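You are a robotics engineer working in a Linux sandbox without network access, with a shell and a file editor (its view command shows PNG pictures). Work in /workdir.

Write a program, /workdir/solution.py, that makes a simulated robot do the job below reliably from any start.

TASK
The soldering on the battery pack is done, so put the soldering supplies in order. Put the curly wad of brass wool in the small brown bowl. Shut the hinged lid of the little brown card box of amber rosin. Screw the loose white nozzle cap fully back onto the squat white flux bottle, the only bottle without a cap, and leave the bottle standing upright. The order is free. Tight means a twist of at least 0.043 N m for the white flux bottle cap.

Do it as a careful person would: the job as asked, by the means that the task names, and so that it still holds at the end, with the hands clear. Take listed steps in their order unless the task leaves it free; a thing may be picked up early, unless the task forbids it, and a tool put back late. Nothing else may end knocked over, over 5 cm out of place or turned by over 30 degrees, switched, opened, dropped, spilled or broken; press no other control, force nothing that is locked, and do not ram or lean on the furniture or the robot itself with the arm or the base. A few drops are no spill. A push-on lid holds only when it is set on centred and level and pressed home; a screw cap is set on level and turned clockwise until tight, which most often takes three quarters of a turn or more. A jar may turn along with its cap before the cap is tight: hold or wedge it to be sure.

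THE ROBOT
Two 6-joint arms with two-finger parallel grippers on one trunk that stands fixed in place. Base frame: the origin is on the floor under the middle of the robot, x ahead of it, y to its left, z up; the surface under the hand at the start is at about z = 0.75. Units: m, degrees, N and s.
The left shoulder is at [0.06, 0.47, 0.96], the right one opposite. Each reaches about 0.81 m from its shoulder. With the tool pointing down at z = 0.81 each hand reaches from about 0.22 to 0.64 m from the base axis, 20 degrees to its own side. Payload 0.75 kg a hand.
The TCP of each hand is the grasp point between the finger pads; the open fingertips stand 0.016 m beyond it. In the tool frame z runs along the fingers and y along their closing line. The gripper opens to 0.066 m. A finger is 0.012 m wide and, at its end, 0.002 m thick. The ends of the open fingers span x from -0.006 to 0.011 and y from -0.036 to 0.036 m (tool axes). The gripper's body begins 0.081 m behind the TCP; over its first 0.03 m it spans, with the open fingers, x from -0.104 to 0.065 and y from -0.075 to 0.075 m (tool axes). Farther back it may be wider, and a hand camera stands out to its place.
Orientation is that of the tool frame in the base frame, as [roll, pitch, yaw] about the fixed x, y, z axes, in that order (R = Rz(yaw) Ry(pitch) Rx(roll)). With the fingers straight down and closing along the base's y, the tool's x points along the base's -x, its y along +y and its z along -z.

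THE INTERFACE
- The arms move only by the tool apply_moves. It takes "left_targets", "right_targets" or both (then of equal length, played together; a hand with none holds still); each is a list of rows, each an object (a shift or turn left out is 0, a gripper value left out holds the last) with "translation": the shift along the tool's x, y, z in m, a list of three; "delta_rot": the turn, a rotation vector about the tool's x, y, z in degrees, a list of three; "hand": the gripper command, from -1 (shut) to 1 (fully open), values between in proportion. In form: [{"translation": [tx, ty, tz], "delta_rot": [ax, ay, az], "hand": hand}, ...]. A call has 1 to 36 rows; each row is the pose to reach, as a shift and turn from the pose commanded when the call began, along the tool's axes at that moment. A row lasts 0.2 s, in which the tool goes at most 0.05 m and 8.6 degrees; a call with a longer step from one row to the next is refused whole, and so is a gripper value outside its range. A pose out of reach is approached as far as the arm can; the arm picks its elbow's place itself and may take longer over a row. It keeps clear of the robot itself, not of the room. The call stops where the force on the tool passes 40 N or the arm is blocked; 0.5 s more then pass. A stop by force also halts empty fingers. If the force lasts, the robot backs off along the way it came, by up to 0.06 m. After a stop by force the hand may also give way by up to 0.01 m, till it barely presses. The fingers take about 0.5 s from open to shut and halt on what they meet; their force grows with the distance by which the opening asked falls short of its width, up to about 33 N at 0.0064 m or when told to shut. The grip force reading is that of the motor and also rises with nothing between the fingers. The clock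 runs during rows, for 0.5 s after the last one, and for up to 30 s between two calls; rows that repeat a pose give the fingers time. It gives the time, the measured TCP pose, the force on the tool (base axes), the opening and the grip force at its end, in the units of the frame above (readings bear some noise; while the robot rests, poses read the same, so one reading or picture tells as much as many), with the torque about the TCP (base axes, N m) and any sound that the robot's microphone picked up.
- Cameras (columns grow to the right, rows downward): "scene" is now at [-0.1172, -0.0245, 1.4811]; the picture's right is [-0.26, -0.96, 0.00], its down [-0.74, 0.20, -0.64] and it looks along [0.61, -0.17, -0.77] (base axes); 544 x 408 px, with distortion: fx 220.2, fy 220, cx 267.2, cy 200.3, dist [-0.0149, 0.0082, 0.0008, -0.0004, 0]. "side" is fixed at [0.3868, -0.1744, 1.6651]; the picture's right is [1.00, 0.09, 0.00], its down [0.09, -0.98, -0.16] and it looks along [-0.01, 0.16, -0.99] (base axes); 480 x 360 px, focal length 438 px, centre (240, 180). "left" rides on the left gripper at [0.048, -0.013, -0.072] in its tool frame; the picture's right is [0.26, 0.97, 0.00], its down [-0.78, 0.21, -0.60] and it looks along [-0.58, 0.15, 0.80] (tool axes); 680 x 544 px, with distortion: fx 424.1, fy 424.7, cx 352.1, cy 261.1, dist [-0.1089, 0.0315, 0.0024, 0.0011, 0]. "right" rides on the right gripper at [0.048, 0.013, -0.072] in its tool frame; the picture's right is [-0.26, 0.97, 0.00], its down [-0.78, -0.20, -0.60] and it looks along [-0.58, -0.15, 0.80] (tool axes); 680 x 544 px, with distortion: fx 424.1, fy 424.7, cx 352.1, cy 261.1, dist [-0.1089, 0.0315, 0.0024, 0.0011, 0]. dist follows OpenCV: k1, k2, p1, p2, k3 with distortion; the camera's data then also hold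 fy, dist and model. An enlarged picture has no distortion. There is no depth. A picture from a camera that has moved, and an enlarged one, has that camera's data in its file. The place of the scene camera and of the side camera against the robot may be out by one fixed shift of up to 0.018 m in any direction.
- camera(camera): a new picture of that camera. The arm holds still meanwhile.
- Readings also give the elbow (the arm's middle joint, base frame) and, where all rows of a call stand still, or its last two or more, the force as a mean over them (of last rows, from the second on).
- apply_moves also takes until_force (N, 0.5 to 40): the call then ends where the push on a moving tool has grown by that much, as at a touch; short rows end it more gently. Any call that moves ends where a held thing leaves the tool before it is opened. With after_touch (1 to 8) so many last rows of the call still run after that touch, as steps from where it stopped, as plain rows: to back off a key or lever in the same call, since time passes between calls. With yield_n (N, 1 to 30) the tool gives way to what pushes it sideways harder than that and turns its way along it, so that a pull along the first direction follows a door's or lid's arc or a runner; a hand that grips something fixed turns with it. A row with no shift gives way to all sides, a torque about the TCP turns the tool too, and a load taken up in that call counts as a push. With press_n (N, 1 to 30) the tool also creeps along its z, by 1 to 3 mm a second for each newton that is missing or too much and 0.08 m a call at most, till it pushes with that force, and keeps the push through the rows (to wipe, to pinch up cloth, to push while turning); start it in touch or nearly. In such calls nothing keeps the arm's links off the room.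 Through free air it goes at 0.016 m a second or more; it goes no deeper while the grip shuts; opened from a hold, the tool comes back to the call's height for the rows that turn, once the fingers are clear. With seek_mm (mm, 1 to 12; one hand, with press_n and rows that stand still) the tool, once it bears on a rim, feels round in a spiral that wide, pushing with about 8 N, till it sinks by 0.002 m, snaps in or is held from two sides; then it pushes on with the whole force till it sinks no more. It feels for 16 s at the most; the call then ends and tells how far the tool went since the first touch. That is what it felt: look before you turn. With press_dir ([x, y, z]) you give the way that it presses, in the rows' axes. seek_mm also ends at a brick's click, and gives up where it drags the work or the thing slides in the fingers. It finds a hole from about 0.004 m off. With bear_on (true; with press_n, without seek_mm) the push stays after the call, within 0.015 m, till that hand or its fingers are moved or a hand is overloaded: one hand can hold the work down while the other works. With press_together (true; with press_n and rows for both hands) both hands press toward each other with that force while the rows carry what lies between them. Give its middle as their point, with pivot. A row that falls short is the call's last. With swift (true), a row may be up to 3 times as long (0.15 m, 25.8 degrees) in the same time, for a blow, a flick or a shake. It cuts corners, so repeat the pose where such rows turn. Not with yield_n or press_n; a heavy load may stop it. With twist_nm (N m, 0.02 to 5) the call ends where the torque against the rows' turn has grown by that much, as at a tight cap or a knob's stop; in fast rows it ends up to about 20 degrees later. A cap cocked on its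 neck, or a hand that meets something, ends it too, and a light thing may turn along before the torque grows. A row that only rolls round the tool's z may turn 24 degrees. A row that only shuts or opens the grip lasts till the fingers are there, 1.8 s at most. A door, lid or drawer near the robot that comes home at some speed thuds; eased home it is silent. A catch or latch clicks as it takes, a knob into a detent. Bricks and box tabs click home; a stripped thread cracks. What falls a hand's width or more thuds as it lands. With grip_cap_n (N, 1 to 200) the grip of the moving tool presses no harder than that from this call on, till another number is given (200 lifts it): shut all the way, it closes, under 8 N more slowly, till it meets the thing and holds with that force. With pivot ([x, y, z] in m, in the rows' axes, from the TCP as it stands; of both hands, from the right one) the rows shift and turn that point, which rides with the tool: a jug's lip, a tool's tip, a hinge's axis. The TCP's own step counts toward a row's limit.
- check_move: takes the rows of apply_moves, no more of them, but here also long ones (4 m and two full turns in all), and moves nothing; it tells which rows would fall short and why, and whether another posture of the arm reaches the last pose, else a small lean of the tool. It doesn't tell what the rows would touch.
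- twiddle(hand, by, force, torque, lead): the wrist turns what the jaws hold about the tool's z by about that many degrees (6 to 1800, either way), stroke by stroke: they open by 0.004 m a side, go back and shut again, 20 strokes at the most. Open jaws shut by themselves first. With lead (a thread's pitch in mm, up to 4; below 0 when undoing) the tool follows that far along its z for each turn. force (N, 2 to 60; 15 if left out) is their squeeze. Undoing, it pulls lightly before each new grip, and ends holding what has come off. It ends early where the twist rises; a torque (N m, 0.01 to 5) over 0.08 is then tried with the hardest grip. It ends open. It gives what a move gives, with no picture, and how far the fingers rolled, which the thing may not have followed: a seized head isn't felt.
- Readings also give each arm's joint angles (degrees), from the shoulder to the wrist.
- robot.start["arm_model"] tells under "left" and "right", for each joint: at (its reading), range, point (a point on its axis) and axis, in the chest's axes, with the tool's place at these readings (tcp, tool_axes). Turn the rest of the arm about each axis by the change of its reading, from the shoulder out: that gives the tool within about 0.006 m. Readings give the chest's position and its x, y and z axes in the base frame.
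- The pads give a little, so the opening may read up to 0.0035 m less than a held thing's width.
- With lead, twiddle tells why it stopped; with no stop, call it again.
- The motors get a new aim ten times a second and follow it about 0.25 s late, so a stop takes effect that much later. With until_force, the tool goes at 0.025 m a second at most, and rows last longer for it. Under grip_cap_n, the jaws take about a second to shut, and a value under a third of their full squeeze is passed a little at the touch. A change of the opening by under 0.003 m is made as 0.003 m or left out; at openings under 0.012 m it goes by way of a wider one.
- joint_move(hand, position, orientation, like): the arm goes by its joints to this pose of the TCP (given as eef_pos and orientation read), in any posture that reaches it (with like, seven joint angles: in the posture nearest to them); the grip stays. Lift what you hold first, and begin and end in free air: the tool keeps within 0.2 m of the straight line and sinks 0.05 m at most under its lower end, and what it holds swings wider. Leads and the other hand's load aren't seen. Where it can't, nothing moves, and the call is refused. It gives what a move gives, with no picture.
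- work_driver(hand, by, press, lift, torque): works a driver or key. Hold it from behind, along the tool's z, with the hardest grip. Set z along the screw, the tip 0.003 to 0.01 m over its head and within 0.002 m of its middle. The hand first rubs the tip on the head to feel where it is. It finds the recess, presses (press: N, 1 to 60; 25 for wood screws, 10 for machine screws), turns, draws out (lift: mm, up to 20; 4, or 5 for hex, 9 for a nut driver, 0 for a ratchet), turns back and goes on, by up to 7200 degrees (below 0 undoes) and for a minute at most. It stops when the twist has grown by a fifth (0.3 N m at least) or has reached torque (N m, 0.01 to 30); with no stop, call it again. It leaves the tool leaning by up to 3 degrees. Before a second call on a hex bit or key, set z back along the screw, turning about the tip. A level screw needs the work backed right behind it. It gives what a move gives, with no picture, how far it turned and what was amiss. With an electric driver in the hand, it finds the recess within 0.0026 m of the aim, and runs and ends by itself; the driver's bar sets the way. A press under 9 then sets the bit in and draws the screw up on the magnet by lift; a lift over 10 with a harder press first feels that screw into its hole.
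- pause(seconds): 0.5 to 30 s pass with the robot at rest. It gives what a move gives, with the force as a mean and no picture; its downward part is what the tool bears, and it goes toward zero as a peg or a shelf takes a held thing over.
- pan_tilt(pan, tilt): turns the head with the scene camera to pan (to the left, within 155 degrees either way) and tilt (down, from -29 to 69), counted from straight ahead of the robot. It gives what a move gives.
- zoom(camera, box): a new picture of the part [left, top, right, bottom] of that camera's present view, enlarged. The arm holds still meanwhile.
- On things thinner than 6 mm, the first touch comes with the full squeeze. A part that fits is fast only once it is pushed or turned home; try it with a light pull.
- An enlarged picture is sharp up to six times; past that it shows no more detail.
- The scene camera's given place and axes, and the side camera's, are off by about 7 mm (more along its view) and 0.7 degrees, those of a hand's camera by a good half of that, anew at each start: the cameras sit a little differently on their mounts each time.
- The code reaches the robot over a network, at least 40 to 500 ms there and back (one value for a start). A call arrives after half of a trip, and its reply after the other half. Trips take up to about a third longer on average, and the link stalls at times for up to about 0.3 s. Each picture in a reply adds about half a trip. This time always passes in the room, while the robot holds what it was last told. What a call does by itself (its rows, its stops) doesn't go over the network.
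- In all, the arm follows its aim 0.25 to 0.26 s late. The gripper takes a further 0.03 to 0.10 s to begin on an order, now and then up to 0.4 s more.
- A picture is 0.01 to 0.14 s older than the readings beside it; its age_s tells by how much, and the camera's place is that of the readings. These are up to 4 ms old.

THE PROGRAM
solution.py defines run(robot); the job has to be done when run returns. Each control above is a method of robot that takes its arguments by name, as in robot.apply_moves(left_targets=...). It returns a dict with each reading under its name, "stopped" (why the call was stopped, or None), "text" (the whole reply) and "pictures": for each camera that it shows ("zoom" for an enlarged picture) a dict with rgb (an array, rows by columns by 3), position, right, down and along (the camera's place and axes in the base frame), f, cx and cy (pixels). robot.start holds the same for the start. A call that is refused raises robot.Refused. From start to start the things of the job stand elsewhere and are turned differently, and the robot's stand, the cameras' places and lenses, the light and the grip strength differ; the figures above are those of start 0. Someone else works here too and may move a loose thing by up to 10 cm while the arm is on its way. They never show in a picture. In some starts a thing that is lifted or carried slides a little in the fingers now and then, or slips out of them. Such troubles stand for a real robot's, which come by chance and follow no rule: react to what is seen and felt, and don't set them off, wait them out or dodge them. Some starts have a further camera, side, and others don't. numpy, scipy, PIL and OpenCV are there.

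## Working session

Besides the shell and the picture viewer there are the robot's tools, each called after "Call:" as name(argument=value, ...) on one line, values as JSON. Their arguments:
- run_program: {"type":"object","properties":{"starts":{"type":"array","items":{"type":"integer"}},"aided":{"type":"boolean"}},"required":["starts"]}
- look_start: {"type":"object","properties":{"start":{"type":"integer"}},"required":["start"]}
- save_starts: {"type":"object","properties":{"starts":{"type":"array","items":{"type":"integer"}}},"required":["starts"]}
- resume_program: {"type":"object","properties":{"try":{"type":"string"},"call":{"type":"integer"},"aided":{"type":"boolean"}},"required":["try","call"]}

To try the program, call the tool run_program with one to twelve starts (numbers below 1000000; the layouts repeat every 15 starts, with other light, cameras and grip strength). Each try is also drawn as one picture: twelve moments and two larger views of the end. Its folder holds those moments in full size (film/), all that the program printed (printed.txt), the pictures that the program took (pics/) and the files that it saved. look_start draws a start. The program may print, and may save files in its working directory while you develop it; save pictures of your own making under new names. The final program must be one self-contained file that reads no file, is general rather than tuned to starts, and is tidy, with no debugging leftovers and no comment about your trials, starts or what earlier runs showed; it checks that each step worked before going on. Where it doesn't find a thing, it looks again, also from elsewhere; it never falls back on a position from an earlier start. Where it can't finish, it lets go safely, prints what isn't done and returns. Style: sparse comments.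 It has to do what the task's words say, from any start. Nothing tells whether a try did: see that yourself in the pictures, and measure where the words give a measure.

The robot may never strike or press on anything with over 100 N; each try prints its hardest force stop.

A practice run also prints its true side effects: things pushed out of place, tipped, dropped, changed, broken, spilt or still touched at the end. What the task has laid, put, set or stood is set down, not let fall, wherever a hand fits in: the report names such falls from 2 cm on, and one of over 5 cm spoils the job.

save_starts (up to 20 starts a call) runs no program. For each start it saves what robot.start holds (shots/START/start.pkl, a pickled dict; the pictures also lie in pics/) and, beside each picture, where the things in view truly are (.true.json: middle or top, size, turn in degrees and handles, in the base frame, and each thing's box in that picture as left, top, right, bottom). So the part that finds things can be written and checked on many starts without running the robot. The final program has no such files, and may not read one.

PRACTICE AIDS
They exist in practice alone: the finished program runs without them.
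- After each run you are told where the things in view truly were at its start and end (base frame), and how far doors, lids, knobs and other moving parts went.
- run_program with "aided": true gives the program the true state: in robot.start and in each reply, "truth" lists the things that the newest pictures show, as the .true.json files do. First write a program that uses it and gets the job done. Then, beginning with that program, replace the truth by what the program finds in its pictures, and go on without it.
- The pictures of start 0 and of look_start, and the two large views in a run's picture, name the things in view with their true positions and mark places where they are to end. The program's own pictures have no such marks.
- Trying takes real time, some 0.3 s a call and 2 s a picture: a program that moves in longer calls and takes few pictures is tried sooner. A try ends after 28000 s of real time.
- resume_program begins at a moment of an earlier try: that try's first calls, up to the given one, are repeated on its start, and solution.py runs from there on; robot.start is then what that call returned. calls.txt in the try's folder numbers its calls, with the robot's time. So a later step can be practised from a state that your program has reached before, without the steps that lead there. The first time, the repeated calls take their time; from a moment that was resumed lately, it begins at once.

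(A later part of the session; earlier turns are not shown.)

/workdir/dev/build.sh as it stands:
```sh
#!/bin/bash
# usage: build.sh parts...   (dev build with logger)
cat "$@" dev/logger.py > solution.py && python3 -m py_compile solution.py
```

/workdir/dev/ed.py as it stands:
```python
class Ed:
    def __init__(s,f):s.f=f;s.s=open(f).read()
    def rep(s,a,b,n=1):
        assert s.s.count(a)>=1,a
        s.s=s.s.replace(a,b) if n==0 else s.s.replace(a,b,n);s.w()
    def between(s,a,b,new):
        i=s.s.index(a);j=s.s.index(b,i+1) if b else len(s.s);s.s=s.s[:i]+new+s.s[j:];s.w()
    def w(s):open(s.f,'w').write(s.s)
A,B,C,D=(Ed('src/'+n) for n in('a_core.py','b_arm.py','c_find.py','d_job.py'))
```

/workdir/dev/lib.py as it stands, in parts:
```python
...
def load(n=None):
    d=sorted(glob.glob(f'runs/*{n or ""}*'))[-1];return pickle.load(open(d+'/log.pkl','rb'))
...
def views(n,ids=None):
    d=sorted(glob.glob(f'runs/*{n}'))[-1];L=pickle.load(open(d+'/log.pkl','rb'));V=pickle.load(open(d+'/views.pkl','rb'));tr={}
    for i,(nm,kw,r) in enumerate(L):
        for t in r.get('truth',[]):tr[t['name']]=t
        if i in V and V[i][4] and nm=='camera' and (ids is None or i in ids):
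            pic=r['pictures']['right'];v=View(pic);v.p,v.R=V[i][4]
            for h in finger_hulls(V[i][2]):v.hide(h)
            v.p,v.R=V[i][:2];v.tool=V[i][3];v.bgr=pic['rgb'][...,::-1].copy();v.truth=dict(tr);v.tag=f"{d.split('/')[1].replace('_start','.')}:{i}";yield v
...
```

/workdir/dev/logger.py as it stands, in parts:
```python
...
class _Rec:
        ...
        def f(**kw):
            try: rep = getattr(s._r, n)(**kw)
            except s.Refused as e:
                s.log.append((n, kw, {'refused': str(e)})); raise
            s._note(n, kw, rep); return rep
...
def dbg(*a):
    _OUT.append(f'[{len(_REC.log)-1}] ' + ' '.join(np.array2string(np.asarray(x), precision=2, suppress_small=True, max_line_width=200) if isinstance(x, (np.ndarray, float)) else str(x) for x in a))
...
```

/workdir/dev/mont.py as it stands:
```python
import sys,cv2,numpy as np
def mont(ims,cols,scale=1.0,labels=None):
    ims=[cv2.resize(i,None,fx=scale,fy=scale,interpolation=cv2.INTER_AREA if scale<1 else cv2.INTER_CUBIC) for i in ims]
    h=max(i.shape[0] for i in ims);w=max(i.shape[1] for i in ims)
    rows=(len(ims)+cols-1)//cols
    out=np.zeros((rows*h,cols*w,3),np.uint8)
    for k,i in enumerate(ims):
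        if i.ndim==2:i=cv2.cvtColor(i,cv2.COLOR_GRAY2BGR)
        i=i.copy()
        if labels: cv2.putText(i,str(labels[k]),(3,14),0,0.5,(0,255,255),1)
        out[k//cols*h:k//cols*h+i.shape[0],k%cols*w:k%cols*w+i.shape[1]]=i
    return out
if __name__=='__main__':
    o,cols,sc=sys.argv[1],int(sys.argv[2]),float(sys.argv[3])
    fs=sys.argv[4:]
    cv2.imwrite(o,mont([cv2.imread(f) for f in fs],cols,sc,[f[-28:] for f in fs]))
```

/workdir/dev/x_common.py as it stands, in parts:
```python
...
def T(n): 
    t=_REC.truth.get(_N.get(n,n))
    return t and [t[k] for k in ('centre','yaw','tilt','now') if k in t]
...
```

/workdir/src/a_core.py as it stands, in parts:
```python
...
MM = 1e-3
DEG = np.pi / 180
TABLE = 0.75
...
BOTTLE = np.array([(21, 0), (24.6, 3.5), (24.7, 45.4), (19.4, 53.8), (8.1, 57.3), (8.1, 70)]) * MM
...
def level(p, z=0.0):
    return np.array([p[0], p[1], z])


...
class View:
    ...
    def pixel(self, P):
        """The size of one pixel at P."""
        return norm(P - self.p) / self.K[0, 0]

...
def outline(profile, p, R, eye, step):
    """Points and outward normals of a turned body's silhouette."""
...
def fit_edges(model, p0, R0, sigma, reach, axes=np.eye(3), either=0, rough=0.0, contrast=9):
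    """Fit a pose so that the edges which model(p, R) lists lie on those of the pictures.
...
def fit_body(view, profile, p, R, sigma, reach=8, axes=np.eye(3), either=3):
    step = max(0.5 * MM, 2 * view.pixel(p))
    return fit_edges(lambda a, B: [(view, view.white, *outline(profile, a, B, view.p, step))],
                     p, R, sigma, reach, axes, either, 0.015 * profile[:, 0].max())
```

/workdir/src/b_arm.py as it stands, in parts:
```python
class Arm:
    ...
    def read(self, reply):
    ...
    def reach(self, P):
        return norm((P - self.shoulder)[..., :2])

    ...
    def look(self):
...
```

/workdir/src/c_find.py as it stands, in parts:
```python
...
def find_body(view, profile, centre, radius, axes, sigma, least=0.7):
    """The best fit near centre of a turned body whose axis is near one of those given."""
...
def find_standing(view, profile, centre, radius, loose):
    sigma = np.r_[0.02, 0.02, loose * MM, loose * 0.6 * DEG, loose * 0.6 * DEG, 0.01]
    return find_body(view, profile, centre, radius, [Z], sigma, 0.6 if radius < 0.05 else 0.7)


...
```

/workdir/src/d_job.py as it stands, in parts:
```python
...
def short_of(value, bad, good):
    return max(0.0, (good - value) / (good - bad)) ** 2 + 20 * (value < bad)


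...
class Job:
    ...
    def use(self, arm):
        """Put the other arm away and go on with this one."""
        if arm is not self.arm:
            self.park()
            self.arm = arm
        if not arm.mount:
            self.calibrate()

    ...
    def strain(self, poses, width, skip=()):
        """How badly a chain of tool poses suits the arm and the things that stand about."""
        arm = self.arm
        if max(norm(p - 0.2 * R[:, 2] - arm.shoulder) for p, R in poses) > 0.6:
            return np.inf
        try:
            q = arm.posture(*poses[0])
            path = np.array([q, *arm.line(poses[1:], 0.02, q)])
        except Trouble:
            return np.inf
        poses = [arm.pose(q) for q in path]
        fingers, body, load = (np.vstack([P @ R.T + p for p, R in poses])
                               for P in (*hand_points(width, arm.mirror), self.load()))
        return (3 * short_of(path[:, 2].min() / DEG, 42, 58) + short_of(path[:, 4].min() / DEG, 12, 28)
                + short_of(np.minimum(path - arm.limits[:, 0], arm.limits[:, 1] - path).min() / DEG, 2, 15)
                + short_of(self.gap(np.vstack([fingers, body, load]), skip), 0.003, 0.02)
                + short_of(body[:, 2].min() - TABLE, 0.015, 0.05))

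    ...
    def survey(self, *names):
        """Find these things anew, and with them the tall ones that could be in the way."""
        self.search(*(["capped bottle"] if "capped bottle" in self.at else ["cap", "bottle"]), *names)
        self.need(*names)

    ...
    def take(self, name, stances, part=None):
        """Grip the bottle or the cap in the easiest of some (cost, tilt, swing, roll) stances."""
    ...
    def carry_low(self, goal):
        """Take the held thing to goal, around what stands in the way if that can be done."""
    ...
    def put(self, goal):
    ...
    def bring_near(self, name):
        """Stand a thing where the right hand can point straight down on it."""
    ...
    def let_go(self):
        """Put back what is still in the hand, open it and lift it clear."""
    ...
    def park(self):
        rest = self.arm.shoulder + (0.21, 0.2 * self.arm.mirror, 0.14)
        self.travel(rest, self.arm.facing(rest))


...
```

View /workdir/view/a.png

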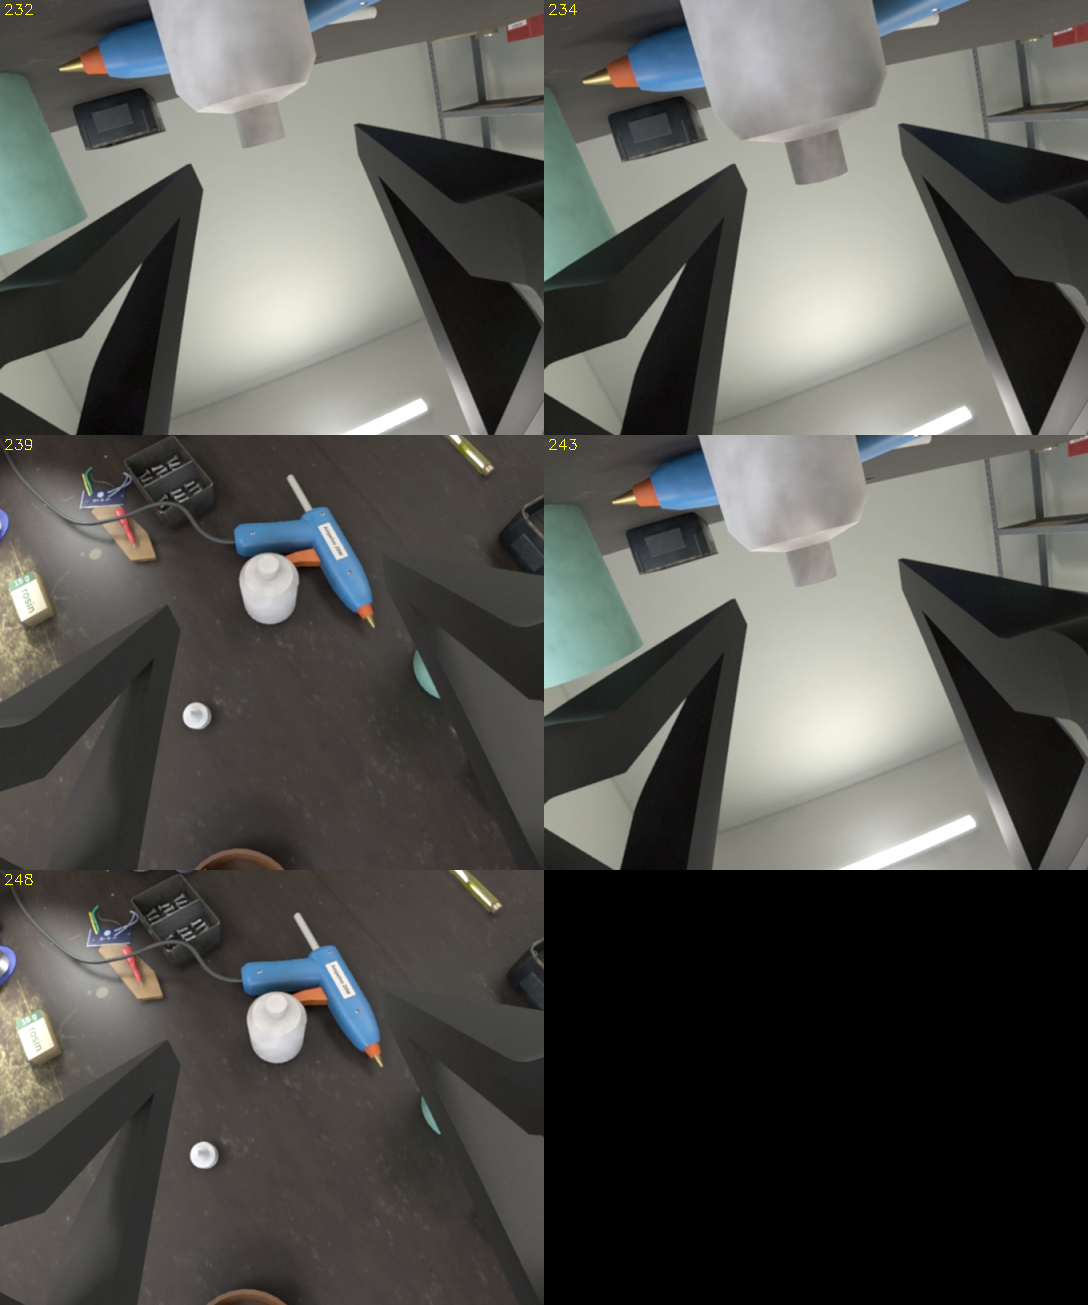

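```bash
cd /workdir && cat dev/lib.py; cat > /tmp/k2.py <<'E'
exec(open('dev/lib.py').read())
np.set_printoptions(precision=1,suppress=True,linewidth=200)
vs=views('046_start254')
vs=vs if isinstance(vs,dict) else dict((k[0],k[1]) for k in vs)
rg=np.random.default_rng(0)
sigma=np.r_[.02,.02,2*MM,1.2*DEG,1.2*DEG,.01]
for k,v in vs.items():
    if v.p[2]<TABLE+.1:
        c=np.array([.697,-.055,TABLE])+level(rg.uniform(-.006,.006,2))
        out=[]
        for img in (v.white,v.rgb):
            step=max(.5*MM,2*v.pixel(c))
            fs=[fit_edges(lambda a,B:[(v,img,*outline(BOTTLE,a,B,v.p,step))],c,np.eye(3),sigma,r,np.eye(3),r,.015*.0247) for r in (12,25,45)]
            out.append([round(float(f.score),2) for f in fs]);out.append(max(fs,key=lambda f:f.score).p/MM)
        print(k,round((v.p[2]-TABLE)/MM),*out)
E
python3 /tmp/k2.py
```

```text
import pickle,sys,time,glob
sys.path.insert(0,'dev')
from mont import mont
for _f in sorted(glob.glob('src/*.py')): exec(compile(open(_f).read(),_f,'exec'))
np.set_printoptions(precision=2,suppress=True,linewidth=200)
def load(n=None):
    d=sorted(glob.glob(f'runs/*{n or ""}*'))[-1];return pickle.load(open(d+'/log.pkl','rb'))
class Fake:
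    def __init__(s,L):s.start=L[0][2]
def pics(L,ids=None):
    o=[(i,list(r['pictures'].values())[0]['rgb'][...,::-1]) for i,(n,kw,r) in enumerate(L) if n in('camera','zoom') and 'pictures' in r and (ids is None or i in ids)]
    return [a[1] for a in o],[a[0] for a in o]
def views(n,ids=None):
    d=sorted(glob.glob(f'runs/*{n}'))[-1];L=pickle.load(open(d+'/log.pkl','rb'));V=pickle.load(open(d+'/views.pkl','rb'));tr={}
    for i,(nm,kw,r) in enumerate(L):
        for t in r.get('truth',[]):tr[t['name']]=t
        if i in V and V[i][4] and nm=='camera' and (ids is None or i in ids):
            pic=r['pictures']['right'];v=View(pic);v.p,v.R=V[i][4]
            for h in finger_hulls(V[i][2]):v.hide(h)
            v.p,v.R=V[i][:2];v.tool=V[i][3];v.bgr=pic['rgb'][...,::-1].copy();v.truth=dict(tr);v.tag=f"{d.split('/')[1].replace('_start','.')}:{i}";yield v
def draw(v,P,col=(0,255,0)):
    for u in v.project(P):cv2.circle(v.bgr,tuple(np.clip(u+.5,-9,999).astype(int).tolist()),0,col,-1)
def crop(v,c,half,size=200):
    u=v.project(c);h=half/v.pixel(c);k=size/2/h
    return cv2.warpAffine(v.bgr,np.array([[k,0,size/2-k*u[0]],[0,k,size/2-k*u[1]]]),(size,size))
def runs(pat):return [d[5:] for d in sorted(glob.glob('runs/'+pat))]
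dbg=lambda *a:NoneTraceback (most recent call last):
  File "/tmp/k2.py", line 4, in <module>
    vs=vs if isinstance(vs,dict) else dict((k[0],k[1]) for k in vs)
                                      ~~~~^^^^^^^^^^^^^^^^^^^^^^^^^
  File "/tmp/k2.py", line 4, in <genexpr>
    vs=vs if isinstance(vs,dict) else dict((k[0],k[1]) for k in vs)
                                            ~^^^
TypeError: 'View' object is not subscriptable
```

```bash
cd /workdir && sed -i 's/^vs=vs if.*/vs={v.tag:v for v in vs}/' /tmp/k2.py && python3 /tmp/k2.py
```

```text
046.254:34 62 [0.95, 0.95, 0.95] [693.1 -56.3 749.6] [0.98, 0.98, 0.98] [693.2 -56.3 749.6]
046.254:36 53 [0.61, 0.89, 0.89] [692.5 -55.8 750.1] [0.62, 0.9, 0.9] [692.6 -55.8 750.1]
046.254:44 53 [0.9, 0.9, 0.9] [691.  -56.1 749.2] [0.9, 0.9, 0.9] [691.1 -56.1 749.2]
046.254:52 53 [0.89, 0.89, 0.89] [691.2 -55.9 748.6] [0.91, 0.92, 0.92] [691.2 -55.9 748.6]
046.254:60 60 [0.96, 0.96, 0.96] [693.5 -55.1 749.8] [0.96, 0.96, 0.96] [693.6 -55.1 749.8]
046.254:62 53 [0.45, 0.88, 0.88] [693.3 -54.7 749.7] [0.35, 0.91, 0.91] [693.4 -54.7 749.7]
046.254:70 52 [0.89, 0.88, 0.88] [691.5 -55.1 749.2] [0.91, 0.91, 0.91] [691.7 -55.  749.2]
046.254:78 53 [0.37, 0.8, 0.8] [693.9 -53.4 750.3] [0.37, 0.84, 0.84] [694.  -53.3 750.3]
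046.254:80 48 [0.83, 0.82, 0.83] [694.5 -52.  750.3] [0.87, 0.87, 0.87] [694.5 -52.  750.4]
046.254:100 53 [0.87, 0.87, 0.87] [697.5 -54.3 750.5] [0.9, 0.9, 0.9] [697.5 -54.4 750.5]
046.254:102 49 [0.89, 0.89, 0.89] [697.9 -54.8 750.2] [0.92, 0.92, 0.92] [698.  -54.8 750.2]
046.254:110 49 [0.86, 0.85, 0.85] [697.8 -53.7 751.2] [0.87, 0.87, 0.86] [697.9 -53.6 751.2]
046.254:118 48 [0.8, 0.8, 0.8] [697.8 -53.4 751.6] [0.87, 0.87, 0.87] [697.7 -53.5 751.6]
046.254:126 53 [0.86, 0.87, 0.87] [697.8 -54.3 751.3] [0.91, 0.91, 0.91] [697.9 -54.2 751.3]
046.254:134 53 [0.9, 0.89, 0.9] [698.9 -54.  750.6] [0.92, 0.92, 0.92] [699.  -54.  750.6]
046.254:136 48 [0.88, 0.88, 0.88] [699.  -55.  749.6] [0.9, 0.9, 0.9] [699.  -55.  749.6]
046.254:144 59 [0.97, 0.97, 0.97] [700.  -53.8 750.2] [0.98, 0.98, 0.98] [700.2 -53.8 750.1]
046.254:146 55 [0.88, 0.88, 0.88] [699.1 -54.3 749.8] [0.9, 0.9, 0.9] [699.1 -54.4 749.8]
046.254:148 51 [0.86, 0.86, 0.86] [699.1 -54.2 749.3] [0.89, 0.89, 0.89] [699.2 -54.2 749.3]
046.254:168 54 [0.88, 0.87, 0.88] [698.6 -53.8 751. ] [0.89, 0.89, 0.89] [698.7 -53.8 751. ]
046.254:176 47 [0.88, 0.88, 0.88] [698.2 -53.6 751. ] [0.89, 0.89, 0.89] [698.3 -53.6 751. ]
046.254:184 53 [0.92, 0.92, 0.92] [700.1 -54.5 750.7] [0.94, 0.94, 0.94] [700.3 -54.5 750.7]
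046.254:186 49 [0.86, 0.87, 0.87] [700.3 -55.3 749.6] [0.9, 0.9, 0.9] [700.4 -55.3 749.6]
046.254:194 47 [0.85, 0.85, 0.84] [700.9 -53.4 751.5] [0.87, 0.87, 0.87] [701.  -53.4 751.5]
046.254:202 52 [0.86, 0.86, 0.86] [701.9 -53.8 750.5] [0.89, 0.89, 0.89] [701.8 -53.8 750.6]
046.254:204 50 [0.87, 0.87, 0.87] [701.  -54.9 749.8] [0.91, 0.91, 0.91] [701.  -54.9 749.8]
046.254:206 46 [0.85, 0.85, 0.85] [701.2 -55.2 749.4] [0.88, 0.88, 0.88] [701.3 -55.2 749.4]
046.254:214 54 [0.71, 0.89, 0.89] [700.5 -53.8 750.8] [0.49, 0.93, 0.93] [700.2 -53.9 750.7]
```

```bash
cd /workdir && python3 - <<'E'
exec(open('dev/ed.py').read())
C.rep('''    return find_body(view, profile, centre, radius, [Z], sigma, 0.6 if radius < 0.05 else 0.7)
''','''    fit = find_body(view, profile, centre, radius, [Z], sigma, 0.6 if radius < 0.05 else 0.7)
    if fit or view.p[2] > TABLE + profile[-1, 1] + 0.02:
        return fit
    # From so low the thing shows against the light wall, and may be the darker of the two.
    fit = max((fit_body(view, profile, centre, np.eye(3), sigma, reach, either=reach) for reach in (25, 45)),
              key=lambda f: f.score)
    return fit if fit.score > 0.65 else None
''')
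E
dev/build.sh src/*.py dev/x_common.py dev/f7.py
```

```text
(no output)
```

Call:
resume_program(try="044_start254", call=165, aided=true)

```text
start 254: the program ran to its end; ended at 492 s after 185 calls; force stops 0; side effects: none; picture: runs/047_start254/film.png
truly, at the start (base frame, m): brass wool wad middle [0.51, -0.103, 0.758], turned 13.0 degrees; brown scrap bowl middle [0.549, -0.26, 0.764], turned -4.0 degrees; rosin box lid middle [0.519, 0.07, 0.779], turned to 110.0 degrees (shut 0.0, open 140.0); white flux bottle middle [0.603, -0.043, 0.785], turned 107.0 degrees; red balance wire middle [0.331, 0.131, 0.798]; white balance wire middle [0.322, 0.115, 0.797]; yellow balance wire middle [0.328, 0.14, 0.795]; red power lead middle [0.275, 0.112, 0.79]; bare battery pack middle [0.347, 0.124, 0.773], turned -106.0 degrees; combination pliers middle [0.402, -0.251, 0.758], turned -90.0 degrees; pliers handle middle [0.374, -0.273, 0.758], turned to 0.0 degrees (shut 0.0, open 32.0); iron switch middle [0.354, -0.115, 0.773], turned to -12.0 degrees (shut -12.0, open 12.0); grey power lead middle [0.409, 0.191, 0.779]; work lamp head middle [0.562, 0.243, 0.919], turned to -0.0 degrees (shut -35.0, open 35.0); solder wire middle [0.463, 0.192, 0.78]; soldering iron middle [0.378, -0.067, 0.76], turned -118.0 degrees
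truly, at the end (base frame, m): brass wool wad middle [0.548, -0.256, 0.772], turned -1.0 degrees; brown scrap bowl middle [0.549, -0.258, 0.764], turned -4.0 degrees; rosin box lid middle [0.498, 0.071, 0.765], turned to -0.0 degrees (shut 0.0, open 140.0); white flux bottle middle [0.476, -0.181, 0.785], turned 12.0 degrees; yellow balance wire middle [0.328, 0.14, 0.795]; red balance wire middle [0.331, 0.131, 0.798]; work lamp head middle [0.562, 0.243, 0.919], turned to -0.0 degrees (shut -35.0, open 35.0); white balance wire middle [0.322, 0.115, 0.797]; red power lead middle [0.275, 0.112, 0.79]; white flux bottle cap middle [0.476, -0.181, 0.827], turned -150.0 degrees; pliers handle middle [0.374, -0.273, 0.758], turned to 0.0 degrees (shut 0.0, open 32.0); tweezers leg middle [0.337, 0.237, 0.754], turned to -0.0 degrees (shut 0.0, open 5.0); steel tweezers middle [0.337, 0.251, 0.754], turned -69.0 degrees; combination pliers middle [0.402, -0.251, 0.758], turned -90.0 degrees; grey power lead middle [0.409, 0.191, 0.779]; iron switch middle [0.354, -0.115, 0.773], turned to -12.0 degrees (shut -12.0, open 12.0)
truly, parts that move: rosin box lid turns from 0 (shut) to 140 (open) degrees: 110 at the start, -0 to 110 on the way, -0 at the end; pliers handle turns from 0 (shut) to 32 (open) degrees: 0 at the start, 0 to 0 on the way, 0 at the end; iron switch turns from -12 (shut) to 12 (open) degrees: -12 at the start, -12 to -12 on the way, -12 at the end; work lamp head turns from -35 (shut) to 35 (open) degrees: -0 at the start, -0 to -0 on the way, -0 at the end; tweezers leg turns from 0 (shut) to 5 (open) degrees: -0 at the start, -0 to -0 on the way, -0 at the end; glue gun trigger turns from 0 (shut) to 20 (open) degrees: -0 at the start, -0 to -0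 on the way, -0 at the end
TROUBLE there is no free way
```

```bash
cd /workdir; grep -v "body 1\| ld \|sight cap 0.22" runs/047_start254/dbg.txt | sed -n 16,95p | cut -c1-190
```

```text
[26] sight bottle 0.22 [691.09 -52.24 750.  ] [107.85  60.17] [[0.699, -0.055, 0.785], 108.0, 0]
[26] best 0.31 [18.67 24.41 89.75 61.97 33.85 82.43]
[30] spot [ 659.93 -160.33  750.  ] 58.12
[30] best 3.39 [  39.11   59.66   62.03 -116.93   18.57  125.92]
[34] body 0.97 0.59 746.86
[34] sight bottle 0.03 [694.8 -55.2 750. ] [ 3.7  -2.96] [[0.699, -0.055, 0.785], 108.0, 0]
[36] body 0.89 0.58 750.02
[36] sight bottle 0.03 [695.75 -54.52 750.  ] [0.96 0.69] [[0.699, -0.055, 0.785], 108.0, 0]
[37] settled [ 0.22 -0.11  0.2 ]
[38] body 0.9 0.62 750.94
[38] sight bottle 0.03 [697.27 -54.25 750.  ] [1.52 0.27] [[0.699, -0.055, 0.785], 108.0, 0]
[40] clasp p [685.38 -57.8  819.09] q5 108.5 lead [-0.05 -1.62 -0.31 -1.31 -0.02  1.12] F [-0.3, 0.3, 1.6] Mz -0.01 w 0.0145 12.4 
[40] TROUBLE there is no free way
[41] letgo p [685.46 -57.83 819.37] q5 108.46 lead [-0.04 -1.59 -0.31 -1.35 -0.    1.16] F [-1.3, 0.5, 1.0] Mz -0.02 w 0.0145 12.4 
[44] STEP cap_bottle
[44] best 0.14 [37.98 34.48 57.68  0.29 85.57  3.54]
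[47] sight bottle 0.22 [692.96 -49.32 750.  ] [111.24  64.32] [[0.699, -0.052, 0.785], 107.0, 0]
[47] best 0.31 [18.76 23.62 90.97 61.47 33.22 82.94]
[51] spot [ 660.25 -161.3   750.  ] 59.53
[51] best 3.41 [  39.32   60.08   63.35 -124.82   20.2   133.46]
[55] body 0.83 0.6 750.11
[55] sight bottle 0.03 [698.7  -51.87 750.  ] [ 5.74 -2.55] [[0.699, -0.052, 0.785], 107.0, 0]
[57] body 0.87 0.58 750.06
[57] sight bottle 0.03 [697.96 -52.46 750.  ] [-0.74 -0.59] [[0.699, -0.052, 0.785], 107.0, 0]
[58] settled [0.56 0.46 2.07]
[59] body 0.87 0.6 750.16
[59] sight bottle 0.03 [698.5  -52.16 750.  ] [0.54 0.3 ] [[0.699, -0.052, 0.785], 107.0, 0]
[61] clasp p [686.76 -56.33 818.8 ] q5 117.47 lead [-0.01 -1.65 -0.68  0.24 -0.12 -0.24] F [-1.6, -0.9, -0.3] Mz -0.02 w 0.0145 12.3 
[61] best 2.16 [ 37.85  60.14  53.3  -99.03  14.18 105.64]
[64] hold [61.49 -0.26 34.3 ] [-54.01   0.19 -19.13] 0.66 [[0.658, -0.16, 0.797], 101.0, 0]
[65] down p [ 648.8  -161.69  819.32] q5 153.98 lead [-0.12 -0.35 -0.84  0.36  0.17 -0.45] F [-11.2, -6.7, 8.4] Mz 0.1 w 0.0145 12.2 
[69] body 0.87 0.44 751.64
[69] sight bottle 0.03 [ 661.22 -156.92  750.  ] [0.66 1.48] [[0.659, -0.16, 0.785], 101.0, 0]
[69] best 0.14 [32.23 10.09 96.2   0.29 71.67  4.67]
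[73] spot [ 486.84 -182.06  750.  ] 45.61
[73] best 0.46 [27.44 44.41 68.98  0.28 31.58 -0.14]
[76] sight bottle 0.03 [ 656.8  -157.67  750.  ] [-4.42 -0.75] [[0.659, -0.16, 0.785], 101.0, 0]
[78] sight bottle 0.03 [ 655.65 -158.45  750.  ] [-1.15 -0.78] [[0.659, -0.16, 0.785], 101.0, 0]
[79] settled [0.22 0.59 1.46]
[80] sight bottle 0.03 [ 656.07 -157.96  750.  ] [0.42 0.49] [[0.659, -0.16, 0.785], 101.0, 0]
[82] clasp p [ 649.87 -161.19  796.15] q5 -1.02 lead [-0.01 -1.53 -0.68  0.16  0.06  0.02] F [-1.0, -1.6, -0.2] Mz -0.04 w 0.0476 11.7 
[82] best 0.89 [27.49 53.07 58.71  0.6  33.36 -0.99]
[85] hold [19.64 -0.41 42.45] [-30.4    0.6  -48.56] 0.98 [[0.488, -0.187, 0.796], 153.0, 1]
[86] down p [ 485.47 -188.66  796.54] q5 -91.3 lead [ 0.12  0.02 -0.6  -0.07 -0.44  0.29] F [-9.3, -5.3, 7.5] Mz 0.32 w 0.0476 11.7 
[90] sight bottle 0.03 [ 485.85 -184.29  750.  ] [-0.76 -1.55] [[0.488, -0.186, 0.785], 153.0, 0]
[90] best 0.14 [38.96 10.44 95.98  0.64 71.25  4.12]
[93] spot [ 441.75 -124.04  750.  ] 31.17
[93] best 0.38 [36.68 48.22 63.76 -7.61 45.88 21.19]
[96] sight cap 0.03 [ 584.79 -114.58  750.  ] [ 1.04 -1.23] [[0.59, -0.115, 0.768], -90.0, 0]
[98] body 0.93 1. 749.43
[98] sight cap 0.03 [ 583.49 -115.03  750.  ] [-1.3  -0.45] [[0.59, -0.115, 0.768], -90.0, 0]
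[100] settled [ 0.64 -0.57 -0.39]
[101] body 0.92 1. 749.52
[101] sight cap 0.03 [ 582.31 -114.87  750.  ] [-1.19  0.16] [[0.59, -0.115, 0.768], -90.0, 0]
[103] clasp p [ 579.55 -117.03  768.91] q5 20.03 lead [ 0.01 -1.6  -0.48 -0.05 -0.05  0.14] F [2.6, 1.5, -0.2] Mz 0.03 w 0.0203 12.6 
[103] best 0.64 [35.91 54.95 56.88 -7.54 45.72 19.76]
[106] hold [ 3.67  0.02 18.77] [-19.1    0.46 -54.01] 0.83 [[0.449, -0.126, 0.777], -112.0, 0]
[107] down p [ 438.61 -123.5   769.53] q5 67.43 lead [-0.17 -0.14 -0.35 -0.02 -0.93 -0.06] F [-8.6, -10.2, 7.0] Mz -0.22 w 0.0203 12.7 
[111] sight cap 0.03 [ 440.76 -122.92  750.  ] [-0.7   0.58] [[0.448, -0.124, 0.768], -112.0, 0]
[111] best 0.05 [ 42.36  40.93  74.44  -0.15  61.99 -60.51]
[115] sight cap 0.03 [ 440.61 -122.71  750.  ] [-0.14  0.21] [[0.448, -0.124, 0.768], -112.0, 0]
[117] body 0.99 1. 749.84
[117] sight cap 0.03 [ 441.52 -122.41  750.  ] [0.91 0.3 ] [[0.448, -0.124, 0.768], -112.0, 0]
[118] settled [-0.42 -0.36 -0.13]
[119] body 0.98 1. 750.08
[119] sight cap 0.03 [ 441.71 -122.86  750.  ] [ 0.19 -0.44] [[0.448, -0.124, 0.768], -112.0, 0]
[121] clasp p [ 440.8  -121.44  769.11] q5 -60.83 lead [ 0.01 -1.66 -0.43 -0.23  0.03  0.33] F [7.9, 9.0, 0.1] Mz 0.03 w 0.0203 12.7 
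[127] hold [ 0.59  0.01 19.26] [  0.5   -0.39 -57.29] 0.93 [[0.471, -0.189, 0.852], -20.0, 0]
[129] sight bottle 0.03 [ 482.19 -185.39  750.  ] [-3.66 -1.1 ] [[0.488, -0.186, 0.785], 153.0, 0]
[131] sight bottle 0.03 [ 483.17 -185.64  750.  ] [ 0.98 -0.25] [[0.488, -0.186, 0.785], 153.0, 0]
[134] hover [0.09 0.08 3.21] [[0.488, -0.186, 0.841], -21.0, 1] [[0.488, -0.186, 0.785], 153.0, 0]
[136] seat [-2.05 -1.29 63.39] [[0.486, -0.187, 0.831], -21.0, 1] [[0.486, -0.188, 0.785], 153.0, 1]
[136] st p [ 480.64 -187.06  832.66] q5 -160.42 lead [ 0.02 -0.13 -0.44 -0.07 -0.02  0.03] F [-9.2, -5.9, 4.4] Mz -0.01 w 0.02 31.7 
[155] best 0. [  33.75   34.1    74.8     0.53   68.68 -160.86]
[160] body 0.99 1. 750.68
[160] sight capped bottle 0.03 [ 480.31 -188.04  750.  ] [0.52 0.11] None
[162] sight capped bottle 0.03 [ 479.35 -188.73  750.  ] [-0.96 -0.69] None
[164] settled [ 0.53  0.4  -0.21]
[165] sight capped bottle 0.03 [ 479.05 -188.96  750.  ] [-0.29 -0.23] None
[167] clasp p [ 478.29 -188.75  830.  ] q5 -161.01 lead [-0.01 -1.57 -0.42  0.   -0.16 -0.01] F [-2.2, -1.5, 0.6] Mz 0.02 w 0.0203 12.5 
```

```bash
cd /workdir && cat > /tmp/k3.py <<'E'
exec(open('dev/lib.py').read())
L=load('047_start254')
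for i in list(range(31,42))+list(range(52,70)):
    n,kw,r=L[i]
    if n!='camera':print(i,n,r.get('right_joint angles'),r.get('right_ft_force'),r.get('stopped'))
E
python3 /tmp/k3.py
```

```text
31 apply_moves [18.8, 24.2, 0.0, 89.9, 61.7, 33.9, 82.3] [10.0, 2.5, -0.6] None
32 apply_moves [36.8, 44.2, 0.0, 72.5, -84.5, 19.3, 110.4] [-12.4, -9.1, 7.1] None
33 apply_moves [39.2, 59.7, 0.0, 61.8, -116.4, 18.6, 125.5] [-11.2, -8.8, 9.2] None
35 apply_moves [37.8, 65.3, 0.0, 51.0, -102.6, 14.8, 109.9] [-13.2, -6.7, 10.3] None
37 apply_moves [37.0, 65.4, 0.0, 51.1, -102.9, 11.7, 109.5] [6.1, 5.2, -7.2] None
39 apply_moves [37.0, 65.3, 0.0, 51.3, -102.5, 11.6, 109.1] [-2.9, -0.7, -0.3] None
40 apply_moves [37.0, 65.3, 0.0, 51.0, -101.9, 11.4, 108.6] [-0.3, 0.3, 1.6] None
41 apply_moves [37.0, 65.3, 0.0, 51.0, -102.0, 11.4, 108.6] [-1.3, 0.5, 1.0] None
52 apply_moves [18.9, 23.6, 0.0, 90.8, 61.7, 33.2, 82.2] [1.8, 0.4, -0.9] None
53 apply_moves [35.5, 42.0, 0.0, 76.0, -81.4, 20.7, 116.3] [-12.0, -8.0, 5.8] None
54 apply_moves [39.3, 59.9, 0.0, 63.5, -124.9, 20.0, 133.7] [-12.6, -7.6, 9.8] None
56 apply_moves [37.9, 66.1, 0.0, 50.8, -111.0, 15.3, 118.3] [-12.3, -6.3, 10.0] None
58 apply_moves [37.9, 66.3, 0.0, 50.6, -110.0, 15.2, 117.2] [-3.2, -0.8, 4.6] None
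60 apply_moves [37.8, 66.3, 0.0, 50.7, -110.3, 15.2, 117.7] [5.1, 2.2, -3.4] None
61 apply_moves [37.8, 66.3, 0.0, 50.9, -110.2, 15.2, 117.4] [-1.6, -0.9, -0.3] None
62 apply_moves [37.8, 60.6, 0.0, 53.7, -98.8, 13.9, 105.4] [13.1, 9.8, -15.8] None
63 apply_moves [32.9, 48.5, 0.0, 86.7, -141.4, 26.8, 152.4] [-11.2, -6.0, 7.4] None
65 apply_moves [32.7, 50.1, 0.0, 86.0, -143.2, 27.0, 154.1] [-11.2, -6.7, 8.4] None
66 apply_moves [32.7, 50.1, 0.0, 85.9, -143.3, 27.0, 154.3] [2.5, 1.9, -2.2] None
67 apply_moves [32.8, 50.1, 0.0, 85.9, -142.6, 27.0, 153.6] [-0.4, -0.5, -2.9] None
68 apply_moves [35.0, 37.2, 0.0, 101.8, -142.2, 30.0, 155.1] [14.1, 7.4, -10.1] None
```

```bash
cd /workdir && python3 - <<'E'
exec(open('dev/ed.py').read())
D.rep('''        return (3 * short_of(path[:, 2].min() / DEG, 42, 58) + short_of(path[:, 4].min() / DEG, 12, 28)
                + short_of(np.minimum(path - arm.limits[:, 0], arm.limits[:, 1] - path).min() / DEG, 2, 15)
''','''        elbow, wrist, stop = (40, 7, 1) if self.held else (42, 12, 2)
        return (3 * short_of(path[:, 2].min() / DEG, elbow, 58) + short_of(path[:, 4].min() / DEG, wrist, 28)
                + short_of(np.minimum(path - arm.limits[:, 0], arm.limits[:, 1] - path).min() / DEG, stop, 15)
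''')
E
cat > dev/f8.py <<'E'


def run(robot):
    job = Job(robot)
    job.use(job.right)
    job.survey("box", "wool", "bowl")
    goal = job.at['cap'] + (0.103, 0.058, 0)
    dbg('INJECT', goal / MM, job.right.reach(goal) / MM)
    for _ in range(3):
        try:
            job.take('bottle', [(abs(t - 70) / 5 + abs(abs(s) - 12) / 10, t, s, 0) for t in (66, 70, 74) for s in range(-24, 25, 4)], 'neck')
            job.carry_low(goal + 0.012 * Z)
            job.put(goal); break
        except Trouble as t:
            print('inject', t); job.let_go(); job.survey()
    job.arm.look(); print('put out at', T('bottle'))
    for _ in range(4):
        dbg('STEP cap_bottle')
        try:
            job.use(job.right); job.survey(); job.bring_near('bottle'); break
        except (Trouble, robot.Refused) as trouble:
            print('TROUBLE', trouble); dbg('TROUBLE', trouble); job.let_go()
    job.park()
E
dev/build.sh src/*.py dev/x_common.py dev/f8.py
```

```text
(no output)
```

Call:
run_program(starts=[186,189,190,191], aided=true)

```text
start 186: the program ran to its end; ended at 170 s after 103 calls; force stops 0; side effects: none; picture: runs/048_start186/film.png
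truly, at the start (base frame, m): brass wool wad middle [0.518, -0.029, 0.758], turned -110.0 degrees; brown scrap bowl middle [0.563, -0.26, 0.764], turned 160.0 degrees; rosin box lid middle [0.519, 0.07, 0.779], turned to 110.0 degrees (shut 0.0, open 140.0); white flux bottle middle [0.603, -0.054, 0.785], turned 94.0 degrees; red balance wire middle [0.331, 0.131, 0.798]; white balance wire middle [0.322, 0.115, 0.797]; yellow balance wire middle [0.328, 0.14, 0.795]; red power lead middle [0.275, 0.112, 0.79]; bare battery pack middle [0.347, 0.124, 0.773], turned -106.0 degrees; grey power lead middle [0.409, 0.191, 0.779]; work lamp head middle [0.562, 0.244, 0.919], turned to -0.0 degrees (shut -35.0, open 35.0); solder wire middle [0.463, 0.192, 0.78]; tweezers leg middle [0.337, 0.237, 0.754], turned to -0.0 degrees (shut 0.0, open 5.0); steel tweezers middle [0.337, 0.251, 0.754], turned -69.0 degrees; pink wire offcut middle [0.421, 0.2, 0.751]; solder spool middle [0.475, 0.19, 0.763], turned -90.0 degrees
truly, at the end (base frame, m): brass wool wad middle [0.518, -0.029, 0.758], turned -110.0 degrees; brown scrap bowl middle [0.563, -0.26, 0.764], turned 160.0 degrees; rosin box lid middle [0.519, 0.07, 0.779], turned to 110.0 degrees (shut 0.0, open 140.0); white flux bottle middle [0.494, -0.193, 0.785], turned 45.0 degrees; yellow balance wire middle [0.328, 0.14, 0.795]; red balance wire middle [0.331, 0.131, 0.798]; white balance wire middle [0.322, 0.115, 0.797]; work lamp head middle [0.562, 0.244, 0.919], turned to -0.0 degrees (shut -35.0, open 35.0); red power lead middle [0.275, 0.112, 0.79]; pliers handle middle [0.375, -0.273, 0.758], turned to 0.0 degrees (shut 0.0, open 32.0); tweezers leg middle [0.337, 0.237, 0.754], turned to -0.0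 degrees (shut 0.0, open 5.0); steel tweezers middle [0.337, 0.251, 0.754], turned -69.0 degrees; combination pliers middle [0.402, -0.251, 0.758], turned -90.0 degrees; grey power lead middle [0.409, 0.191, 0.779]; iron switch middle [0.354, -0.115, 0.773], turned to -12.0 degrees (shut -12.0, open 12.0); bare battery pack middle [0.347, 0.124, 0.773], turned -106.0 degrees
truly, parts that move: rosin box lid turns from 0 (shut) to 140 (open) degrees: 110 at the start, 110 to 110 on the way, 110 at the end; work lamp head turns from -35 (shut) to 35 (open) degrees: -0 at the start, -0 to -0 on the way, -0 at the end; tweezers leg turns from 0 (shut) to 5 (open) degrees: -0 at the start, -0 to -0 on the way, -0 at the end; iron switch turns from -12 (shut) to 12 (open) degrees: -12 at the start, -12 to -12 on the way, -12 at the end; pliers handle turns from 0 (shut) to 32 (open) degrees: 0 at the start, 0 to 0 on the way, 0 at the end; glue gun trigger turns from 0 (shut) to 20 (open) degrees: -0 at the start, -0 to -0 on the way, -0 at the end
put out at [[0.689, -0.058, 0.785], 90.0, 0]

start 189: the program ran to its end; ended at 204 s after 136 calls; force stops 0; side effects: none; picture: runs/048_start189/film.png
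truly, at the start (base frame, m): brass wool wad middle [0.493, -0.053, 0.758], turned -61.0 degrees; brown scrap bowl middle [0.613, -0.234, 0.764], turned -13.0 degrees; rosin box lid middle [0.519, 0.07, 0.779], turned to 110.0 degrees (shut 0.0, open 140.0); white flux bottle middle [0.576, -0.028, 0.785], turned -95.0 degrees; white balance wire middle [0.322, 0.115, 0.797]; red balance wire middle [0.331, 0.131, 0.798]; red power lead middle [0.275, 0.112, 0.79]; yellow balance wire middle [0.328, 0.14, 0.795]; bare battery pack middle [0.347, 0.124, 0.773], turned -106.0 degrees; grey power lead middle [0.409, 0.191, 0.779]; iron switch middle [0.354, -0.115, 0.773], turned to -12.0 degrees (shut -12.0, open 12.0); tweezers leg middle [0.337, 0.237, 0.754], turned to -0.0 degrees (shut 0.0, open 5.0); steel tweezers middle [0.337, 0.251, 0.754], turned -69.0 degrees; soldering iron middle [0.378, -0.067, 0.76], turned -118.0 degrees; solder wire middle [0.463, 0.192, 0.78]; work lamp head middle [0.562, 0.244, 0.919], turned to -0.0 degrees (shut -35.0, open 35.0)
truly, at the end (base frame, m): brass wool wad middle [0.493, -0.053, 0.758], turned -61.0 degrees; brown scrap bowl middle [0.613, -0.234, 0.764], turned -13.0 degrees; rosin box lid middle [0.519, 0.07, 0.779], turned to 110.0 degrees (shut 0.0, open 140.0); white flux bottle middle [0.501, -0.212, 0.785], turned -43.0 degrees; yellow balance wire middle [0.328, 0.14, 0.795]; red balance wire middle [0.331, 0.131, 0.798]; white balance wire middle [0.322, 0.115, 0.797]; work lamp head middle [0.562, 0.244, 0.919], turned to -0.0 degrees (shut -35.0, open 35.0); red power lead middle [0.275, 0.112, 0.79]; pliers handle middle [0.375, -0.273, 0.758], turned to 0.0 degrees (shut 0.0, open 32.0); tweezers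 leg middle [0.337, 0.237, 0.754], turned to -0.0 degrees (shut 0.0, open 5.0); steel tweezers middle [0.337, 0.251, 0.754], turned -69.0 degrees; combination pliers middle [0.402, -0.251, 0.758], turned -90.0 degrees; grey power lead middle [0.409, 0.191, 0.779]; iron switch middle [0.354, -0.115, 0.773], turned to -12.0 degrees (shut -12.0, open 12.0); bare battery pack middle [0.347, 0.124, 0.773], turned -106.0 degrees
truly, parts that move: rosin box lid turns from 0 (shut) to 140 (open) degrees: 110 at the start, 110 to 110 on the way, 110 at the end; iron switch turns from -12 (shut) to 12 (open) degrees: -12 at the start, -12 to -12 on the way, -12 at the end; tweezers leg turns from 0 (shut) to 5 (open) degrees: -0 at the start, -0 to -0 on the way, -0 at the end; work lamp head turns from -35 (shut) to 35 (open) degrees: -0 at the start, -0 to -0 on the way, -0 at the end; pliers handle turns from 0 (shut) to 32 (open) degrees: 0 at the start, 0 to 0 on the way, 0 at the end; glue gun trigger turns from 0 (shut) to 20 (open) degrees: -0 at the start, -0 to -0 on the way, -0 at the end
inject the arm stopped: stopped in row 1 (right hand): the held thing left the tool; the commanded pose is now the measured one
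put out at [[0.692, -0.052, 0.785], -73.0, 0]
TROUBLE the arm stopped: stopped in row 7 (right hand): the held thing left the tool; the commanded pose is now the measured one

start 190: the program ran to its end; ended at 179 s after 98 calls; force stops 0; side effects: none; picture: runs/048_start190/film.png
truly, at the start (base frame, m): brass wool wad middle [0.476, 0.005, 0.758], turned 93.0 degrees; brown scrap bowl middle [0.51, -0.202, 0.764], turned -75.0 degrees; rosin box lid middle [0.469, 0.12, 0.779], turned to 110.0 degrees (shut 0.0, open 140.0); white flux bottle middle [0.567, 0.015, 0.785], turned -143.0 degrees; red balance wire middle [0.281, 0.181, 0.798]; white balance wire middle [0.272, 0.165, 0.797]; yellow balance wire middle [0.278, 0.19, 0.795]; bare battery pack middle [0.297, 0.174, 0.773], turned -106.0 degrees; grey power lead middle [0.359, 0.241, 0.779]; work lamp head middle [0.512, 0.293, 0.919], turned to -0.0 degrees (shut -35.0, open 35.0); solder wire middle [0.413, 0.242, 0.78]; combination pliers middle [0.352, -0.201, 0.758], turned -90.0 degrees; pliers handle middle [0.324, -0.223, 0.758], turned to 0.0 degrees (shut 0.0, open 32.0); rosin box middle [0.45, 0.12, 0.757], turned -90.0 degrees; solder spool middle [0.425, 0.24, 0.763], turned -90.0 degrees; pink wire offcut middle [0.371, 0.25, 0.751]
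truly, at the end (base frame, m): brass wool wad middle [0.476, 0.005, 0.758], turned 93.0 degrees; brown scrap bowl middle [0.51, -0.202, 0.764], turned -75.0 degrees; rosin box lid middle [0.469, 0.12, 0.779], turned to 110.0 degrees (shut 0.0, open 140.0); white flux bottle middle [0.448, -0.136, 0.785], turned -174.0 degrees; work lamp head middle [0.512, 0.293, 0.919], turned to -0.0 degrees (shut -35.0, open 35.0); red balance wire middle [0.281, 0.181, 0.798]; yellow balance wire middle [0.278, 0.19, 0.795]; white balance wire middle [0.272, 0.165, 0.797]; grey power lead middle [0.359, 0.241, 0.779]; bare battery pack middle [0.297, 0.174, 0.773], turned -106.0 degrees; pliers handle middle [0.324, -0.223, 0.758], turned to 0.0 degrees (shut 0.0, open 32.0); tweezers leg middle [0.287, 0.287, 0.754], turned to -0.0 degrees (shut 0.0, open 5.0); steel tweezers middle [0.287, 0.301, 0.754], turned -69.0 degrees; solder wire middle [0.413, 0.242, 0.78]; combination pliers middle [0.352, -0.201, 0.758], turned -90.0 degrees; pink wire offcut middle [0.371, 0.25, 0.751]
truly, parts that move: rosin box lid turns from 0 (shut) to 140 (open) degrees: 110 at the start, 110 to 110 on the way, 110 at the end; work lamp head turns from -35 (shut) to 35 (open) degrees: -0 at the start, -0 to -0 on the way, -0 at the end; pliers handle turns from 0 (shut) to 32 (open) degrees: 0 at the start, 0 to 0 on the way, 0 at the end; iron switch turns from -12 (shut) to 12 (open) degrees: -12 at the start, -12 to -12 on the way, -12 at the end; tweezers leg turns from 0 (shut) to 5 (open) degrees: -0 at the start, -0 to -0 on the way, -0 at the end; glue gun trigger turns from 0 (shut) to 20 (open) degrees: -0 at the start, -0 to -0 on the way, -0 at the end
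put out at [[0.639, -0.01, 0.785], -148.0, 0]

start 191: the program ran to its end; ended at 185 s after 98 calls; force stops 0; side effects: none; picture: runs/048_start191/film.png
truly, at the start (base frame, m): brass wool wad middle [0.502, -0.107, 0.758], turned -178.0 degrees; brown scrap bowl middle [0.549, -0.317, 0.764], turned -85.0 degrees; rosin box lid middle [0.519, 0.07, 0.779], turned to 110.0 degrees (shut 0.0, open 140.0); white flux bottle middle [0.574, -0.044, 0.785], turned -87.0 degrees; red balance wire middle [0.331, 0.131, 0.798]; white balance wire middle [0.322, 0.115, 0.797]; yellow balance wire middle [0.328, 0.14, 0.795]; red power lead middle [0.275, 0.112, 0.79]; bare battery pack middle [0.347, 0.124, 0.773], turned -106.0 degrees; grey power lead middle [0.409, 0.191, 0.779]; combination pliers middle [0.402, -0.251, 0.758], turned -90.0 degrees; solder wire middle [0.463, 0.192, 0.78]; work lamp head middle [0.562, 0.244, 0.919], turned to -0.0 degrees (shut -35.0, open 35.0); pliers handle middle [0.375, -0.273, 0.758], turned to 0.0 degrees (shut 0.0, open 32.0); iron switch middle [0.354, -0.115, 0.773], turned to -12.0 degrees (shut -12.0, open 12.0); pink wire offcut middle [0.421, 0.2, 0.751]
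truly, at the end (base frame, m): brass wool wad middle [0.502, -0.107, 0.758], turned -178.0 degrees; brown scrap bowl middle [0.549, -0.317, 0.764], turned -85.0 degrees; rosin box lid middle [0.519, 0.07, 0.779], turned to 110.0 degrees (shut 0.0, open 140.0); white flux bottle middle [0.509, -0.21, 0.785], turned -142.0 degrees; yellow balance wire middle [0.328, 0.14, 0.795]; red balance wire middle [0.331, 0.131, 0.798]; work lamp head middle [0.562, 0.244, 0.919], turned to -0.0 degrees (shut -35.0, open 35.0); white balance wire middle [0.322, 0.115, 0.797]; red power lead middle [0.275, 0.112, 0.79]; pliers handle middle [0.375, -0.273, 0.758], turned to 0.0 degrees (shut 0.0, open 32.0); tweezers leg middle [0.337, 0.237, 0.754], turned to -0.0 degrees (shut 0.0, open 5.0); combination pliers middle [0.402, -0.251, 0.758], turned -90.0 degrees; steel tweezers middle [0.337, 0.251, 0.754], turned -69.0 degrees; grey power lead middle [0.409, 0.191, 0.779]; iron switch middle [0.354, -0.115, 0.773], turned to -12.0 degrees (shut -12.0, open 12.0); bare battery pack middle [0.347, 0.124, 0.773], turned -106.0 degrees
truly, parts that move: rosin box lid turns from 0 (shut) to 140 (open) degrees: 110 at the start, 110 to 110 on the way, 110 at the end; work lamp head turns from -35 (shut) to 35 (open) degrees: -0 at the start, -0 to -0 on the way, -0 at the end; pliers handle turns from 0 (shut) to 32 (open) degrees: 0 at the start, 0 to 0 on the way, 0 at the end; iron switch turns from -12 (shut) to 12 (open) degrees: -12 at the start, -12 to -12 on the way, -12 at the end; tweezers leg turns from 0 (shut) to 5 (open) degrees: -0 at the start, -0 to -0 on the way, -0 at the end; glue gun trigger turns from 0 (shut) to 20 (open) degrees: -0 at the start, -0 to -0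 on the way, -0 at the end
put out at [[0.689, -0.062, 0.785], -93.0, 0]
```

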